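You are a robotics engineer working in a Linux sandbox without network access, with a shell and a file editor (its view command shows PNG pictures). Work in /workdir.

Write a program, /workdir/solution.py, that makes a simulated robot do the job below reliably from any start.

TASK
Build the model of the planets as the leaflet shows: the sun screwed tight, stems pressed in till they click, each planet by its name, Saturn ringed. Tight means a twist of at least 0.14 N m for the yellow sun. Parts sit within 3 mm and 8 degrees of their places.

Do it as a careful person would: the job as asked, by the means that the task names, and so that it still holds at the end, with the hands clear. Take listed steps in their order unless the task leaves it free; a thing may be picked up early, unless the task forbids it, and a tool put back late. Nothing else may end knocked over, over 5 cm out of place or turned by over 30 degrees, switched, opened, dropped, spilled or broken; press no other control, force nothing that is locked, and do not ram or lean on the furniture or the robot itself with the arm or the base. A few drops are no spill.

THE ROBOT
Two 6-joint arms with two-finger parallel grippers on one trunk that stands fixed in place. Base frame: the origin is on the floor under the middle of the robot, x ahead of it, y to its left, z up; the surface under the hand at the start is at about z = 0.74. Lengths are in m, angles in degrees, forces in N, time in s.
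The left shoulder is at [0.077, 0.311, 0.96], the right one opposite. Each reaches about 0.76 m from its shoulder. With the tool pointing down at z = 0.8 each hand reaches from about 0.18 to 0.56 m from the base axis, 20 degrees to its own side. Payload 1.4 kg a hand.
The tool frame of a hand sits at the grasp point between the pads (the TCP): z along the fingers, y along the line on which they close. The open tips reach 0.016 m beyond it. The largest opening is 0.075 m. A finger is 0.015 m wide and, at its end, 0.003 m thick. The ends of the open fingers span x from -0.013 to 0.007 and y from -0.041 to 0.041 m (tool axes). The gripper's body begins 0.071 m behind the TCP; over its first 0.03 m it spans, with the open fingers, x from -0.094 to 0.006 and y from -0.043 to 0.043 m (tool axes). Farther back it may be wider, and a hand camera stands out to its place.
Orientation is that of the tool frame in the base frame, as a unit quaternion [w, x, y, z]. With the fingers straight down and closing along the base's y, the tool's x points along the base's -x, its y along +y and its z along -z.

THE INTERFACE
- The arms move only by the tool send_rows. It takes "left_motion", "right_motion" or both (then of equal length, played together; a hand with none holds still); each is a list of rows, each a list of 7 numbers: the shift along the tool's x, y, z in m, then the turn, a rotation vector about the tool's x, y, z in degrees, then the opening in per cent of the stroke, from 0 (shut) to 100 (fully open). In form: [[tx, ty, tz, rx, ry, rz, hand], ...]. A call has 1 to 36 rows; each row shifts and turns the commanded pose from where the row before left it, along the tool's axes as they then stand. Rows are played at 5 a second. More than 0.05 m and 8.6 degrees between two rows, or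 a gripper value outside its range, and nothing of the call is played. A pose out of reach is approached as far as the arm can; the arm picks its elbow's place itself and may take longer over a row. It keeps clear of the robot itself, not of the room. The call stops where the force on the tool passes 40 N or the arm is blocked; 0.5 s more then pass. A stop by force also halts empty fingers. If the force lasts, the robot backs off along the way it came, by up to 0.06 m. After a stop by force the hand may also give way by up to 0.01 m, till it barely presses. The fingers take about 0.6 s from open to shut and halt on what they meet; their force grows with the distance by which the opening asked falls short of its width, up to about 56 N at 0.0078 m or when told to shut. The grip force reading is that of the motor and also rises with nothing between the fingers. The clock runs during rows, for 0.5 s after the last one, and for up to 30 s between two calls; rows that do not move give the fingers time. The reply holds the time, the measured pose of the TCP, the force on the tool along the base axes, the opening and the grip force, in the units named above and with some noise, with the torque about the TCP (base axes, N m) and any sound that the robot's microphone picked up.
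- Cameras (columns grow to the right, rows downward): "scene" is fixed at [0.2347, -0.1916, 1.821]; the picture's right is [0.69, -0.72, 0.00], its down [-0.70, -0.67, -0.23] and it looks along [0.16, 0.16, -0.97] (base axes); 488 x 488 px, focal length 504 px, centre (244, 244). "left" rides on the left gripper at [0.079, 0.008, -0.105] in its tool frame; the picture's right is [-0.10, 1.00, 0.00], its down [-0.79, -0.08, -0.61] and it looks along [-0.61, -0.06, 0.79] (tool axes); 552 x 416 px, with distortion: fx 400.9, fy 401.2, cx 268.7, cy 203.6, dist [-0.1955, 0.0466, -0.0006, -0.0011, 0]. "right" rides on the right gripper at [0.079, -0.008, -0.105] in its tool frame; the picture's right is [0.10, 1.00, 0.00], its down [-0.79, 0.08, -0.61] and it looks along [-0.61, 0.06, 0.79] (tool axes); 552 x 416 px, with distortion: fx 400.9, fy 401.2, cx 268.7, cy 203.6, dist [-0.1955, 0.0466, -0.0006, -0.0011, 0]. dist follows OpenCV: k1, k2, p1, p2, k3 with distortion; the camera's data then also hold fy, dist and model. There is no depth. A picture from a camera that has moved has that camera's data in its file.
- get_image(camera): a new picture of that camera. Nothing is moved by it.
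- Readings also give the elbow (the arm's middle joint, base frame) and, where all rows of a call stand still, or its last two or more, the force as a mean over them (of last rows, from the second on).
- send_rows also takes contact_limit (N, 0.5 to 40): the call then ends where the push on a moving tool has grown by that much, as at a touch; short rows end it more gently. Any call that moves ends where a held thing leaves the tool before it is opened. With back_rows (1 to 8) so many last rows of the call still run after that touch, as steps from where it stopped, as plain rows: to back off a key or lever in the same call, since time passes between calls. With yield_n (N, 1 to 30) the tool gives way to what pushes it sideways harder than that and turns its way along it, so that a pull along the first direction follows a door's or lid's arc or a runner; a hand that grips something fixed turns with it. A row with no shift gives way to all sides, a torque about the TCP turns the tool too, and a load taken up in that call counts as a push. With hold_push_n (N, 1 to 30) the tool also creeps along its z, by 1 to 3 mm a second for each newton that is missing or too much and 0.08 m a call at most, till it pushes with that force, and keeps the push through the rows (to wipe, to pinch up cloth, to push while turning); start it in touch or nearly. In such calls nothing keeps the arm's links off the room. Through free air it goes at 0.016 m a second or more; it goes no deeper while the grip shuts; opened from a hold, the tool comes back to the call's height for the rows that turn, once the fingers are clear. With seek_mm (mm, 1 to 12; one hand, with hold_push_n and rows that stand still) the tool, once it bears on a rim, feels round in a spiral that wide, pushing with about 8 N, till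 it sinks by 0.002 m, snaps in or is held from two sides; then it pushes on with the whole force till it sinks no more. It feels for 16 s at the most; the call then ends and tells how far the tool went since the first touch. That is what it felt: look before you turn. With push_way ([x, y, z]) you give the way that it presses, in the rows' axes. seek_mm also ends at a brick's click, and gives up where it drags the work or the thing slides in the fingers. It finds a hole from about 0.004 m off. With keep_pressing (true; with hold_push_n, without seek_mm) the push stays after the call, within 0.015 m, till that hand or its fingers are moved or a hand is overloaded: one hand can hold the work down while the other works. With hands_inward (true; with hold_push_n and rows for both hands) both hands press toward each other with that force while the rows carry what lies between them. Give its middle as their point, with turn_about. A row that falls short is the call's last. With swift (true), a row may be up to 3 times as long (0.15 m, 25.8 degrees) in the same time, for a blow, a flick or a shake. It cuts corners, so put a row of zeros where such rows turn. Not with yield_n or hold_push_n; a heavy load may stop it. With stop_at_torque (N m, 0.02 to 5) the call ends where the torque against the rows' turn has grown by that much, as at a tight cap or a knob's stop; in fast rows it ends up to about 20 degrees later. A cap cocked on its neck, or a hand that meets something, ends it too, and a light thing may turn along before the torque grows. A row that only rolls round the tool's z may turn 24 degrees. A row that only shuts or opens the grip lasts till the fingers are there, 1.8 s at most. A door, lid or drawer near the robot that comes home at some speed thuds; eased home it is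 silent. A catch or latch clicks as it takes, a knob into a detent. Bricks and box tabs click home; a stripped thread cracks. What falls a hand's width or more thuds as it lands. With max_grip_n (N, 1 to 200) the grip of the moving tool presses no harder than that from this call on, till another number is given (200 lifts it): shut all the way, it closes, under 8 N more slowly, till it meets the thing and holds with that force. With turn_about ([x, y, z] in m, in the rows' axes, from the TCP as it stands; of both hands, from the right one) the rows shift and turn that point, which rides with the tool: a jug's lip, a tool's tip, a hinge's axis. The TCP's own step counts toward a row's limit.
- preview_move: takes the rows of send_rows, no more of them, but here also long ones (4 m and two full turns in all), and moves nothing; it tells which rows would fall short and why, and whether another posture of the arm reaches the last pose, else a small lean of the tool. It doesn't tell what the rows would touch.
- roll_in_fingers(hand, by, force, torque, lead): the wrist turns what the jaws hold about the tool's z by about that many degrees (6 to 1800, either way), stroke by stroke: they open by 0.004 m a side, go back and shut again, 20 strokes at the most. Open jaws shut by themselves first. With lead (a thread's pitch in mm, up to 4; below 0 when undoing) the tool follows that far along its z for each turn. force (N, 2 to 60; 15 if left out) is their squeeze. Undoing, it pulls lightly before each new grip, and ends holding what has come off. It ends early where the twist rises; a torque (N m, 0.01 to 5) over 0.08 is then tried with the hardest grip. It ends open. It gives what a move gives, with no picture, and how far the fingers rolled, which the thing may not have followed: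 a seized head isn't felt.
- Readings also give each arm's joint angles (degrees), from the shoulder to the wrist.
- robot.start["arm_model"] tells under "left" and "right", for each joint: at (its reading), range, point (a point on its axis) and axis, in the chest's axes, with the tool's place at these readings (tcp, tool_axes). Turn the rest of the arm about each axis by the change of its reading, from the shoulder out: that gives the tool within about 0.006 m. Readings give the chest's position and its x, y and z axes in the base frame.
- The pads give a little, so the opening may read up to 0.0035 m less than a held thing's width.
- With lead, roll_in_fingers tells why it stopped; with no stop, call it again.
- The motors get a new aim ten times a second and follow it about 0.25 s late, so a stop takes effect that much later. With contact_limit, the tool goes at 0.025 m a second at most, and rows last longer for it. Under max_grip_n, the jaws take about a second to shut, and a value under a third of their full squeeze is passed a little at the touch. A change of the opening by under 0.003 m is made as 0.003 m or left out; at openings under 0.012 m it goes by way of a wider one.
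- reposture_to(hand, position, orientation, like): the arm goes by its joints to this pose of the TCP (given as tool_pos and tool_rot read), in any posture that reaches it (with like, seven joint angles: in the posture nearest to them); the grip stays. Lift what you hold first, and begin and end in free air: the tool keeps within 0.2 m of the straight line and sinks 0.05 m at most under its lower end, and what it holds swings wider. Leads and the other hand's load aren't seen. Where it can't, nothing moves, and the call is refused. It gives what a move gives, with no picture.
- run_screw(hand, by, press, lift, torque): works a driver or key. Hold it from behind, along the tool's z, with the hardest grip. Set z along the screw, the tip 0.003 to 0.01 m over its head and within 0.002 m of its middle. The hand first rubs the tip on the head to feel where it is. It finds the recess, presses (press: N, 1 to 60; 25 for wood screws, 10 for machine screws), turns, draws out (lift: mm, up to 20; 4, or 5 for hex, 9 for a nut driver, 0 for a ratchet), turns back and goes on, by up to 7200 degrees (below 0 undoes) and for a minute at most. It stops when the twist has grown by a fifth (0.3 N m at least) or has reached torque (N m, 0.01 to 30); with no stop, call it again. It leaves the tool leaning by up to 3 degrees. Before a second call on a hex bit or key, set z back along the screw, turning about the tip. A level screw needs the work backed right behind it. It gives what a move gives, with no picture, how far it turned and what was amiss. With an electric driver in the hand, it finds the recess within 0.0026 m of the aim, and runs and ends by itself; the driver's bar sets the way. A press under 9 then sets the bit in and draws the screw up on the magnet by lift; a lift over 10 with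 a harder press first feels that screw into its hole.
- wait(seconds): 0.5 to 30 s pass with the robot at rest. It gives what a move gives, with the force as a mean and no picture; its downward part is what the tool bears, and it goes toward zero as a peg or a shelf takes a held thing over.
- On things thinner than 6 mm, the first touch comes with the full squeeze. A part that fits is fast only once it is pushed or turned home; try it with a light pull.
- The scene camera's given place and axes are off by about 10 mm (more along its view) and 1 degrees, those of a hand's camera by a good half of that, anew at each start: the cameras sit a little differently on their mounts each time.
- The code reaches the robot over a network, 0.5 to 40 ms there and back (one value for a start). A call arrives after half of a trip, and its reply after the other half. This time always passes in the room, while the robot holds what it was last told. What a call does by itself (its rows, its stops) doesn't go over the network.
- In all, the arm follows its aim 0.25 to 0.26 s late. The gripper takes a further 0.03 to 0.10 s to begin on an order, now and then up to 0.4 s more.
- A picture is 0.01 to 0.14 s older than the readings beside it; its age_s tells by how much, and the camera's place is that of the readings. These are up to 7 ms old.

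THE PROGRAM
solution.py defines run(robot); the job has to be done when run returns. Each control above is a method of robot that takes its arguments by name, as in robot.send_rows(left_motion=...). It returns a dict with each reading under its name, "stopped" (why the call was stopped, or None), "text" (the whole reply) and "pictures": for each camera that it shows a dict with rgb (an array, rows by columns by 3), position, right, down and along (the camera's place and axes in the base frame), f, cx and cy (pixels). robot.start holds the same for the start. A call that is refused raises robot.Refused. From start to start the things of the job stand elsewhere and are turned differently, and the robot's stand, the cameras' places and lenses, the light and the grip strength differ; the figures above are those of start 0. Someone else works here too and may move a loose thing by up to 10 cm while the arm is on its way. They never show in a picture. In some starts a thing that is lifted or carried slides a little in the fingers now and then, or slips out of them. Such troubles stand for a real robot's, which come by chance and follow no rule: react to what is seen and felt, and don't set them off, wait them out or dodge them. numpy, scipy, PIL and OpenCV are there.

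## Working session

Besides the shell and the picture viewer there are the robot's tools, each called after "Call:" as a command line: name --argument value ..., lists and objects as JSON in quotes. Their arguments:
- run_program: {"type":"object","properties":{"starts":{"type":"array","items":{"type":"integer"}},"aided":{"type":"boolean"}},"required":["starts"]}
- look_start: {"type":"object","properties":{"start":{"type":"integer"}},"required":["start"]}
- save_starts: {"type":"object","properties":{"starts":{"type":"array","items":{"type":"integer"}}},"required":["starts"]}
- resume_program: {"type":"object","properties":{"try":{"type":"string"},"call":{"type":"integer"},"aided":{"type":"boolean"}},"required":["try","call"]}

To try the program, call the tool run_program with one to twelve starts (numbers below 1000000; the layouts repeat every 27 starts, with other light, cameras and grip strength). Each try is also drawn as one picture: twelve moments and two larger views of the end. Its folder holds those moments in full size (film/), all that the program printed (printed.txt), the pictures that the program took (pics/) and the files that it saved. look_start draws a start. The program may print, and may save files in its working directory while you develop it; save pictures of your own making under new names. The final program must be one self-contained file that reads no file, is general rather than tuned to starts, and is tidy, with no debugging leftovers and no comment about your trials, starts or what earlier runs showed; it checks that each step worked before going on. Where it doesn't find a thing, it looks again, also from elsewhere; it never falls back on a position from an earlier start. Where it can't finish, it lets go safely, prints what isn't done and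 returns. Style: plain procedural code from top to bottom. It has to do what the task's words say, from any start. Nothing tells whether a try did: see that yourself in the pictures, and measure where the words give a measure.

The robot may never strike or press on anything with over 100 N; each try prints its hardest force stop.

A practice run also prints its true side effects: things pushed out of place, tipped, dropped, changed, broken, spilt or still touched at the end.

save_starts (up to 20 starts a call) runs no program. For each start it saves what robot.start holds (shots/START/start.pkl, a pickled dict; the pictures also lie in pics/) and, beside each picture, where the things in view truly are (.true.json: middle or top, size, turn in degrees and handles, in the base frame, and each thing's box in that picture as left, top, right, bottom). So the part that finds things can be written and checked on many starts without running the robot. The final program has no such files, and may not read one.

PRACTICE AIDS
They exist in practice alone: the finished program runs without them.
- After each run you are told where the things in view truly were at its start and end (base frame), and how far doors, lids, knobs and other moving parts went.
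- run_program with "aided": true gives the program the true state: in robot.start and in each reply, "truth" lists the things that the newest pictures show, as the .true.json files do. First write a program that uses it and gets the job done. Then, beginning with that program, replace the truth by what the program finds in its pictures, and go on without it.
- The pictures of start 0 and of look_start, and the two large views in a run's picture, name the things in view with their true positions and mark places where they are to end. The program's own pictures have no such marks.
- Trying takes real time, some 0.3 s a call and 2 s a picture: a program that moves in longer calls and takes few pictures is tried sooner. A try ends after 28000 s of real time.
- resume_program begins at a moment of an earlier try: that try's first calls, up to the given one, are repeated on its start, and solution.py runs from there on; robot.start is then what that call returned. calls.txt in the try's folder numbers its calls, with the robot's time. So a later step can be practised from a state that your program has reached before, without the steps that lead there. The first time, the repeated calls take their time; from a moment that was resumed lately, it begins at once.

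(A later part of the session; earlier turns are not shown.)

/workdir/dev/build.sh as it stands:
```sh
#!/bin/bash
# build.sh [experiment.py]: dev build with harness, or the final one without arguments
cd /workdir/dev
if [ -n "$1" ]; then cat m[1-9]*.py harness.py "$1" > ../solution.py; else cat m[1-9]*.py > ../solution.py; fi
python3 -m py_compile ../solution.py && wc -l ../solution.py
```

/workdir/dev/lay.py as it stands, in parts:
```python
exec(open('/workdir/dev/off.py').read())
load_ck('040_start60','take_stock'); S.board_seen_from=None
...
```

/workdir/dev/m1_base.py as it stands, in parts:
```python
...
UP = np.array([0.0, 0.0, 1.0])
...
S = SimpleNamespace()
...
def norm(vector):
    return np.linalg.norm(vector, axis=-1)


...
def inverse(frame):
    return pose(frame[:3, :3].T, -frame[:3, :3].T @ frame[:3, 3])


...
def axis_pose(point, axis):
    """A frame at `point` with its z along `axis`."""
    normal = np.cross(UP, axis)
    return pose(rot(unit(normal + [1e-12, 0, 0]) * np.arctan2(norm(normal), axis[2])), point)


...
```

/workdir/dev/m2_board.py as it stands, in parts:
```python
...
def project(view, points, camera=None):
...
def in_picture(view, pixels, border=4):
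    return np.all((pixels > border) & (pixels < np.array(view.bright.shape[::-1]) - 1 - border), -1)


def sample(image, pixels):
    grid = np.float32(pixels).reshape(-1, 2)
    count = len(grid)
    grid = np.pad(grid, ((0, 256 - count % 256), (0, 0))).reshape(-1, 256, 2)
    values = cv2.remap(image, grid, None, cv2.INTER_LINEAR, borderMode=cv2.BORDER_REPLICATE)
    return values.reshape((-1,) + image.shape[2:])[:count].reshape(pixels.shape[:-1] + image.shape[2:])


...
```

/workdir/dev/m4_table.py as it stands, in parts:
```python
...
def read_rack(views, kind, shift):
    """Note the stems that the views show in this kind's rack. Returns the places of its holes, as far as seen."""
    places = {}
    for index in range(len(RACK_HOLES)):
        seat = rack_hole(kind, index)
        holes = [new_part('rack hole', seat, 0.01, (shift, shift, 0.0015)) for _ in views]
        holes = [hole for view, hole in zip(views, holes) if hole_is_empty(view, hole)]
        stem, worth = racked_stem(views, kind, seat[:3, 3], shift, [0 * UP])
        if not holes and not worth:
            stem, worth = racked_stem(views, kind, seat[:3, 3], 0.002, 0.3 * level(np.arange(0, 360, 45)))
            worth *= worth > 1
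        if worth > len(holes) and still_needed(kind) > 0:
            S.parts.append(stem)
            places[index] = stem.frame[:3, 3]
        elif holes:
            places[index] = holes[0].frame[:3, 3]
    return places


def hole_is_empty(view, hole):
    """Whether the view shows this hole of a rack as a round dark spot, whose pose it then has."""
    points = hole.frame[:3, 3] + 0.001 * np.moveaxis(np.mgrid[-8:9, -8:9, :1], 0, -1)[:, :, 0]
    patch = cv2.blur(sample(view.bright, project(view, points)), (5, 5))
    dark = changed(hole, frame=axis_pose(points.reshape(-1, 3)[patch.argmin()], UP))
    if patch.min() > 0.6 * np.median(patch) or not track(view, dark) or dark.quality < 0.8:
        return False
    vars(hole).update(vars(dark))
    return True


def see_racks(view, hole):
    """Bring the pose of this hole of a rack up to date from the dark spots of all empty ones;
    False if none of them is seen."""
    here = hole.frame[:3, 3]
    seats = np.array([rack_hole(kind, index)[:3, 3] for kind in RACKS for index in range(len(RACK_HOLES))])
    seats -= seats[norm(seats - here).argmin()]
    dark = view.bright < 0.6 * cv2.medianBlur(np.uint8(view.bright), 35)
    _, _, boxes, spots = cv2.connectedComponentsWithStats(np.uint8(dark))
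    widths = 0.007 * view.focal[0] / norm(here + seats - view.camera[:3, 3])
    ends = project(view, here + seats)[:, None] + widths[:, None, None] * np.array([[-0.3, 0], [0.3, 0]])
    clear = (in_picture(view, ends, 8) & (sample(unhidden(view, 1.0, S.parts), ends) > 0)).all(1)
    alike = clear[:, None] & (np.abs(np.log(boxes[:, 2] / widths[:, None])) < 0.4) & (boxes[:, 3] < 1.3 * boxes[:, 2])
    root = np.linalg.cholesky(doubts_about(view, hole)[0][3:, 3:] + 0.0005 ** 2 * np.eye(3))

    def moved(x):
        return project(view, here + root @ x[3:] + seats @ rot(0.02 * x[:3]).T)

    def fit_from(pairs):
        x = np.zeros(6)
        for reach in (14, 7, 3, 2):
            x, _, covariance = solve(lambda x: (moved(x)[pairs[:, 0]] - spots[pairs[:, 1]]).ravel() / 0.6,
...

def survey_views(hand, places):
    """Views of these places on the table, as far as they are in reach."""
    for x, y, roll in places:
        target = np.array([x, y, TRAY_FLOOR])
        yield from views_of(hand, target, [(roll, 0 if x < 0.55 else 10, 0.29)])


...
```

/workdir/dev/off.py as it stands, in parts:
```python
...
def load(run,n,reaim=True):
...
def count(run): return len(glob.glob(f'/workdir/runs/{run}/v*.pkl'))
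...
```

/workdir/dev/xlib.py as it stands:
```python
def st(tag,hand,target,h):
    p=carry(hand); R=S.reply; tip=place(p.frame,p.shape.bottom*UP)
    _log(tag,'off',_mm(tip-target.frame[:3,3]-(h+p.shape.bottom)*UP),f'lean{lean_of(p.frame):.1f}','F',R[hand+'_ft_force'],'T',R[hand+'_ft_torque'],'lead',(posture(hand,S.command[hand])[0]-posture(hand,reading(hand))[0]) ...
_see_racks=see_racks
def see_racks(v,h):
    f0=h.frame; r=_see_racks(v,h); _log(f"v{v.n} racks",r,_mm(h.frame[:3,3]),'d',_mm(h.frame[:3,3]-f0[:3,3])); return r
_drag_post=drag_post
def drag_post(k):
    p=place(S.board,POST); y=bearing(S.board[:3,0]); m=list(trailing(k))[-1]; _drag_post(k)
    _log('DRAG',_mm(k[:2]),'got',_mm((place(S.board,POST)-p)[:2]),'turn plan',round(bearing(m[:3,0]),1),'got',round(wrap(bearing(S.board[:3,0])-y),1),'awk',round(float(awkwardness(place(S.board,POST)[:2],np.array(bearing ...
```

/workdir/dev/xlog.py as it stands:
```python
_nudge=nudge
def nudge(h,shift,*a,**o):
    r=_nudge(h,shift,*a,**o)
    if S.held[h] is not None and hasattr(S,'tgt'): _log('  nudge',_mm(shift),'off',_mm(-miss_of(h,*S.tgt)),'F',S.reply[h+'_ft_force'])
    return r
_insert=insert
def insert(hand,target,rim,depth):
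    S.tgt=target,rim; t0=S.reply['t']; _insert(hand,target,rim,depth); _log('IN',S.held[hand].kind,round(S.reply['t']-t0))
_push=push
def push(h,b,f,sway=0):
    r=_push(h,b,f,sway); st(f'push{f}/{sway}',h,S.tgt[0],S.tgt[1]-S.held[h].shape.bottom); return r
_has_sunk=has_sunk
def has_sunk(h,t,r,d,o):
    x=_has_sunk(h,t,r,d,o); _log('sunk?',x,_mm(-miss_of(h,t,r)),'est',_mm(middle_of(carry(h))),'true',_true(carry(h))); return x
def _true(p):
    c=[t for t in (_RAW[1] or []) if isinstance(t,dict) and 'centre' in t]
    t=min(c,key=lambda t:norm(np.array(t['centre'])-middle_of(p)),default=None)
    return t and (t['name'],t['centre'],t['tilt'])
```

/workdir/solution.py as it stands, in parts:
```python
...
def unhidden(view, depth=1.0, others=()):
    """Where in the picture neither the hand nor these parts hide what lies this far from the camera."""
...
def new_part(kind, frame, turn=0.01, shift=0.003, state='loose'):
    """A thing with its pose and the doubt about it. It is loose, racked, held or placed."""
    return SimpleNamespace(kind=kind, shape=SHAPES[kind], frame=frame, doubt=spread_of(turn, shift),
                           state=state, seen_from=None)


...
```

View /workdir/tmp/a.png

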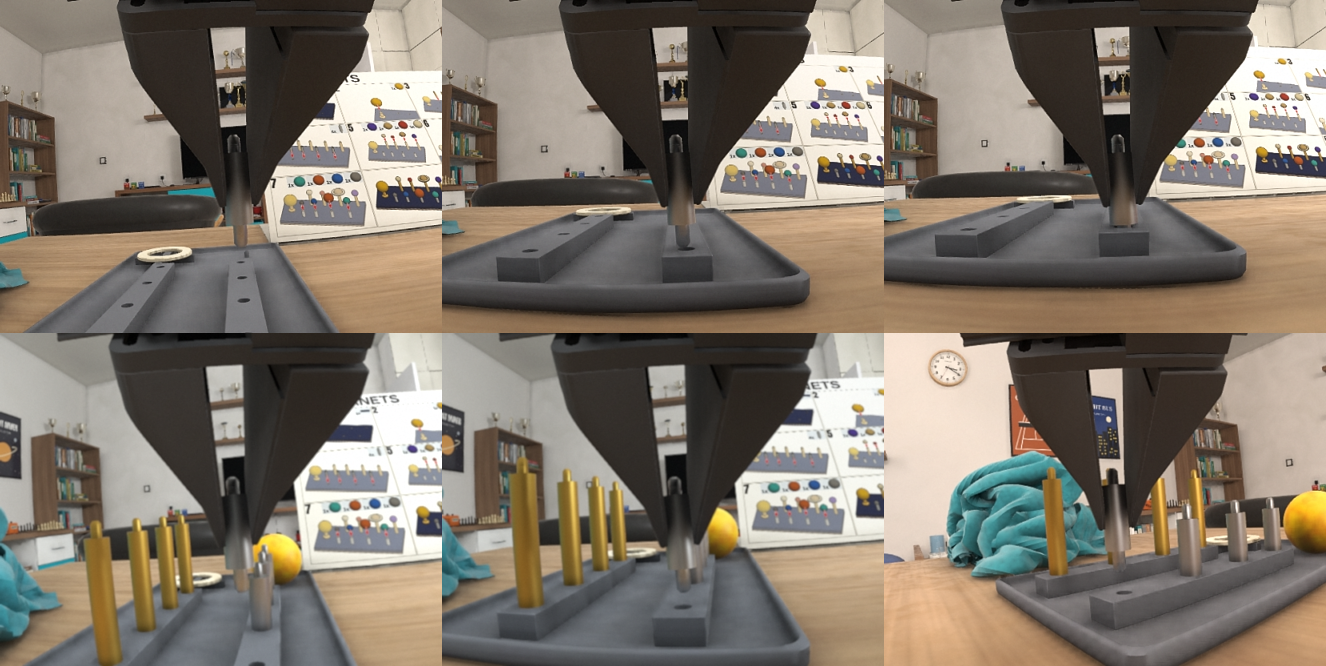

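```bash
cd /workdir; cat > /tmp/t5.py <<'E'
exec(open('/workdir/dev/off.py').read())
src=open('/workdir/dev/m4_table.py').read(); src=src[src.index('def see_racks'):src.index('def survey_views')].replace('return True','return round(worth,1)')
V={}
for r,n0,at in (('039_start3',287,[441.8,323.3,759]),('042_start89',70,[430,327,758]),('042_start95',106,[423,436,757.6]),('042_start86',158,[424,387,757]),('042_start101',64,[434,326,757]),('042_start107',67,[434,432,757])):
    V[r]=at,[]
    for n in range(n0,n0+7):
        d=pickle.load(open(f'/workdir/runs/{r}/v{n:03d}.pkl','rb')); vars(S).update(d['extra']); V[r][1].append(load(r,n,False))
old="view.bright < 0.6 * cv2.medianBlur(np.uint8(view.bright), 35)"
for new in [old.replace('0.6',k) for k in ('0.6','0.7','0.8')]+[f"view.bright < {k} * cv2.morphologyEx(view.bright, cv2.MORPH_CLOSE, np.ones((1, 31)))" for k in (0.7,0.78,0.85)]:
    exec(src.replace(old,new)); print(new)
    for r,(at,vs) in V.items():
        h=new_part('rack hole',axis_pose(np.array(at)/1e3,UP),0.01,(.005,.005,.003)); o=[]
        for v in vs:
            vars(S).update(v.d['extra']); p=S.held['left']; p.frame,p.carrier=v.tool@inverse(p.carrier)@p.frame,v.tool
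            o.append(float(see_racks(v,h)))
        print('  ',r,o,(h.frame[:3,3]*1e3).round(1))
E
python3 /tmp/t5.py
```

```text
view.bright < 0.6 * cv2.medianBlur(np.uint8(view.bright), 35)
   039_start3 [4.0, 5.8, 2.9, 1.9, 1.0, 0.6, 0.0] [441.9 324.2 758.4]
   042_start89 [1.0, 0.9, 0.9, 0.0, 0.0, 0.0, 0.0] [428.2 328.7 759. ]
   042_start95 [1.0, 0.6, 0.0, 0.0, 0.0, 0.0, 0.0] [420.6 437.3 759.7]
   042_start86 [0.0, 0.9, 0.0, 0.0, 0.0, 0.0, 0.0] [426.1 385.4 758.8]
   042_start101 [0.0, 1.0, 1.0, 0.0, 0.0, 0.0, 0.0] [435.2 325.2 759.7]
   042_start107 [0.0, 1.0, 0.0, 0.0, 0.0, 0.0, 0.0] [435.9 430.4 758.7]
view.bright < 0.7 * cv2.medianBlur(np.uint8(view.bright), 35)
   039_start3 [5.0, 5.7, 2.9, 3.0, 2.0, 0.6, 0.8] [442.8 325.5 758.1]
   042_start89 [1.0, 0.9, 0.0, 0.0, 0.0, 0.0, 0.0] [428.7 328.3 758.6]
   042_start95 [1.0, 0.5, 0.8, 0.0, 0.0, 0.0, 0.0] [419.7 437.8 759.9]
   042_start86 [0.0, 0.9, 0.0, 0.0, 0.0, 0.0, 0.0] [426.1 385.5 758.8]
   042_start101 [0.0, 1.0, 1.0, 0.0, 0.0, 0.0, 0.0] [435.2 325.4 759.7]
   042_start107 [0.0, 1.0, 0.0, 0.0, 0.0, 0.0, 0.0] [436.  430.5 758.7]
view.bright < 0.8 * cv2.medianBlur(np.uint8(view.bright), 35)
   039_start3 [4.9, 5.6, 3.9, 3.9, 2.0, 0.7, 0.6] [442.8 325.6 758.1]
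   042_start89 [1.0, 0.9, 0.0, 0.0, 0.0, 0.0, 0.0] [428.8 328.2 758.6]
   042_start95 [1.0, 0.5, 1.0, 0.0, 0.0, 0.0, 0.0] [420.4 437.4 759.9]
   042_start86 [0.0, 0.9, 0.0, 0.0, 0.0, 0.0, 0.0] [426.1 385.5 758.8]
   042_start101 [0.0, 0.9, 1.0, 0.0, 0.0, 0.0, 0.0] [435.3 325.5 759.7]
   042_start107 [0.0, 1.0, 0.0, 0.0, 0.0, 0.0, 0.0] [436.  430.5 758.7]
view.bright < 0.7 * cv2.morphologyEx(view.bright, cv2.MORPH_CLOSE, np.ones((1, 31)))
   039_start3 [4.9, 5.7, 3.0, 2.9, 2.0, 0.7, 0.7] [442.1 325.4 758.1]
   042_start89 [1.0, 0.9, 0.9, 0.0, 0.0, 0.0, 0.0] [428.2 328.9 759. ]
   042_start95 [1.0, 0.0, 0.6, 1.0, 0.0, 0.0, 0.0] [420.7 437.3 759.8]
   042_start86 [0.0, 0.9, 0.0, 0.0, 0.0, 0.0, 0.0] [426.1 385.6 758.8]
   042_start101 [0.0, 1.0, 1.0, 0.0, 0.0, 0.0, 0.0] [435.2 325.4 759.7]
   042_start107 [0.0, 1.0, 0.0, 0.0, 0.0, 0.0, 0.0] [436.  430.5 758.7]
view.bright < 0.78 * cv2.morphologyEx(view.bright, cv2.MORPH_CLOSE, np.ones((1, 31)))
   039_start3 [4.9, 5.6, 3.9, 3.9, 2.0, 0.7, 0.8] [442.3 325.5 758.1]
   042_start89 [1.0, 0.9, 0.9, 0.0, 0.0, 0.0, 0.0] [428.3 328.9 759. ]
   042_start95 [1.0, 0.5, 1.0, 1.0, 0.0, 0.0, 0.0] [420.5 437.3 759.8]
   042_start86 [0.0, 0.9, 0.0, 0.0, 0.0, 0.0, 0.0] [426.1 385.5 758.8]
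   042_start101 [0.0, 1.0, 1.0, 0.0, 0.0, 0.0, 0.0] [435.3 325.5 759.6]
   042_start107 [0.0, 1.0, 0.0, 0.0, 0.0, 0.0, 0.0] [436.  430.5 758.7]
view.bright < 0.85 * cv2.morphologyEx(view.bright, cv2.MORPH_CLOSE, np.ones((1, 31)))
   039_start3 [5.0, 5.7, 3.9, 3.9, 3.0, 1.6, 1.8] [441.8 325.8 758. ]
   042_start89 [1.0, 0.9, 0.0, 0.0, 0.0, 0.0, 0.0] [428.7 328.2 758.6]
   042_start95 [1.0, 0.0, 0.6, 1.0, 0.0, 0.0, 0.0] [420.6 437.4 759.9]
   042_start86 [0.0, 0.9, 0.0, 0.0, 0.0, 0.0, 0.0] [426.2 385.6 758.8]
   042_start101 [0.0, 1.0, 1.0, 0.0, 0.0, 0.0, 0.0] [435.2 325.5 759.7]
   042_start107 [0.0, 1.0, 0.0, 0.0, 0.0, 0.0, 0.0] [435.9 430.5 758.7]
```

```bash
cd /workdir/dev; cat > ed.py <<'E'
import os; os.chdir('/workdir/dev')
def sub(p,a,b):
    s=open(p).read(); assert s.count(a)==1,(p,a,s.count(a)); open(p,'w').write(s.replace(a,b))
def between(p,a,b,new):
    s=open(p).read(); i=s.index(a); j=s.index(b,i); open(p,'w').write(s[:i]+new+s[j:])
E
python3 - <<'E'
exec(open('/workdir/dev/ed.py').read())
sub('m4_table.py',"view.bright < 0.6 * cv2.medianBlur(np.uint8(view.bright), 35)","view.bright < 0.8 * cv2.morphologyEx(view.bright, cv2.MORPH_CLOSE, np.ones((1, 31)))")
sub('m4_table.py',"(sample(unhidden(view, 1.0, S.parts), ends) > 0)","(sample(unhidden(view, 1.0, [S.held[view.hand]]), ends) > 0)")
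sub('m4_table.py',"+ 0.0005 ** 2 * np.eye(3))","+ 0.0007 ** 2 * np.eye(3))")
E
sed -i 's/^for new in .*/for new in [old]:/' /tmp/t5.py; python3 /tmp/t5.py; cat xlib.py xlog.py xfull.py > /tmp/x.py; ./build.sh /tmp/x.py
```

```text
view.bright < 0.6 * cv2.medianBlur(np.uint8(view.bright), 35)
   039_start3 [6.0, 6.7, 3.9, 4.9, 2.0, 1.6, 0.9] [442.4 325.7 758. ]
   042_start89 [2.6, 1.8, 2.2, 1.9, 0.9, 1.0, 0.9] [422.8 328.4 761. ]
   042_start95 [2.2, 2.1, 2.4, 1.5, 2.1, 1.9, 2.9] [416.3 436.8 759.6]
   042_start86 [0.9, 1.6, 1.6, 0.8, 1.9, 0.9, 1.9] [417.6 384.2 761.3]
   042_start101 [0.9, 0.6, 1.3, 2.4, 1.7, 1.9, 1.0] [427.  326.6 763.7]
   042_start107 [0.9, 2.2, 2.2, 1.7, 0.0, 0.0, 0.0] [430.2 429.5 760.6]
2451 ../solution.py
```

```bash
cd /workdir/dev; python3 - <<'E'
exec(open('/workdir/dev/ed.py').read())
between('m4_table.py',"    widths = 0.007 * view.focal[0]","    alike = clear",'''    distances = norm(here + seats - view.camera[:3, 3])
    widths = 0.007 * view.focal[0] / distances
    ends = project(view, here + seats)[:, None] + widths[:, None, None] * np.array([[-0.3, 0], [0.3, 0]])
    shown = [sample(unhidden(view, distance + 0.01, S.parts), pair) for distance, pair in zip(distances, ends)]
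    clear = (in_picture(view, ends, 8) * shown).all(1)
''')
E
python3 /tmp/t5.py; cat xlib.py xlog.py xfull.py > /tmp/x.py; ./build.sh /tmp/x.py
```

```text
view.bright < 0.6 * cv2.medianBlur(np.uint8(view.bright), 35)
   039_start3 [6.0, 6.7, 3.9, 4.9, 2.0, 1.6, 0.9] [442.4 325.7 758. ]
   042_start89 [1.0, 0.9, 0.9, 1.0, 0.0, 0.0, 0.0] [428.7 328.9 759.1]
   042_start95 [1.0, 0.7, 1.0, 1.0, 0.0, 0.0, 0.0] [420.8 437.5 759.8]
   042_start86 [0.0, 1.0, 1.0, 0.0, 1.0, 0.0, 1.0] [425.5 385.3 759.5]
   042_start101 [0.0, 1.0, 1.0, 1.0, 0.0, 0.0, 0.0] [435.2 325.7 760.1]
   042_start107 [0.0, 1.0, 1.0, 1.0, 0.0, 0.0, 0.0] [435.4 430.1 759.3]
2453 ../solution.py
```

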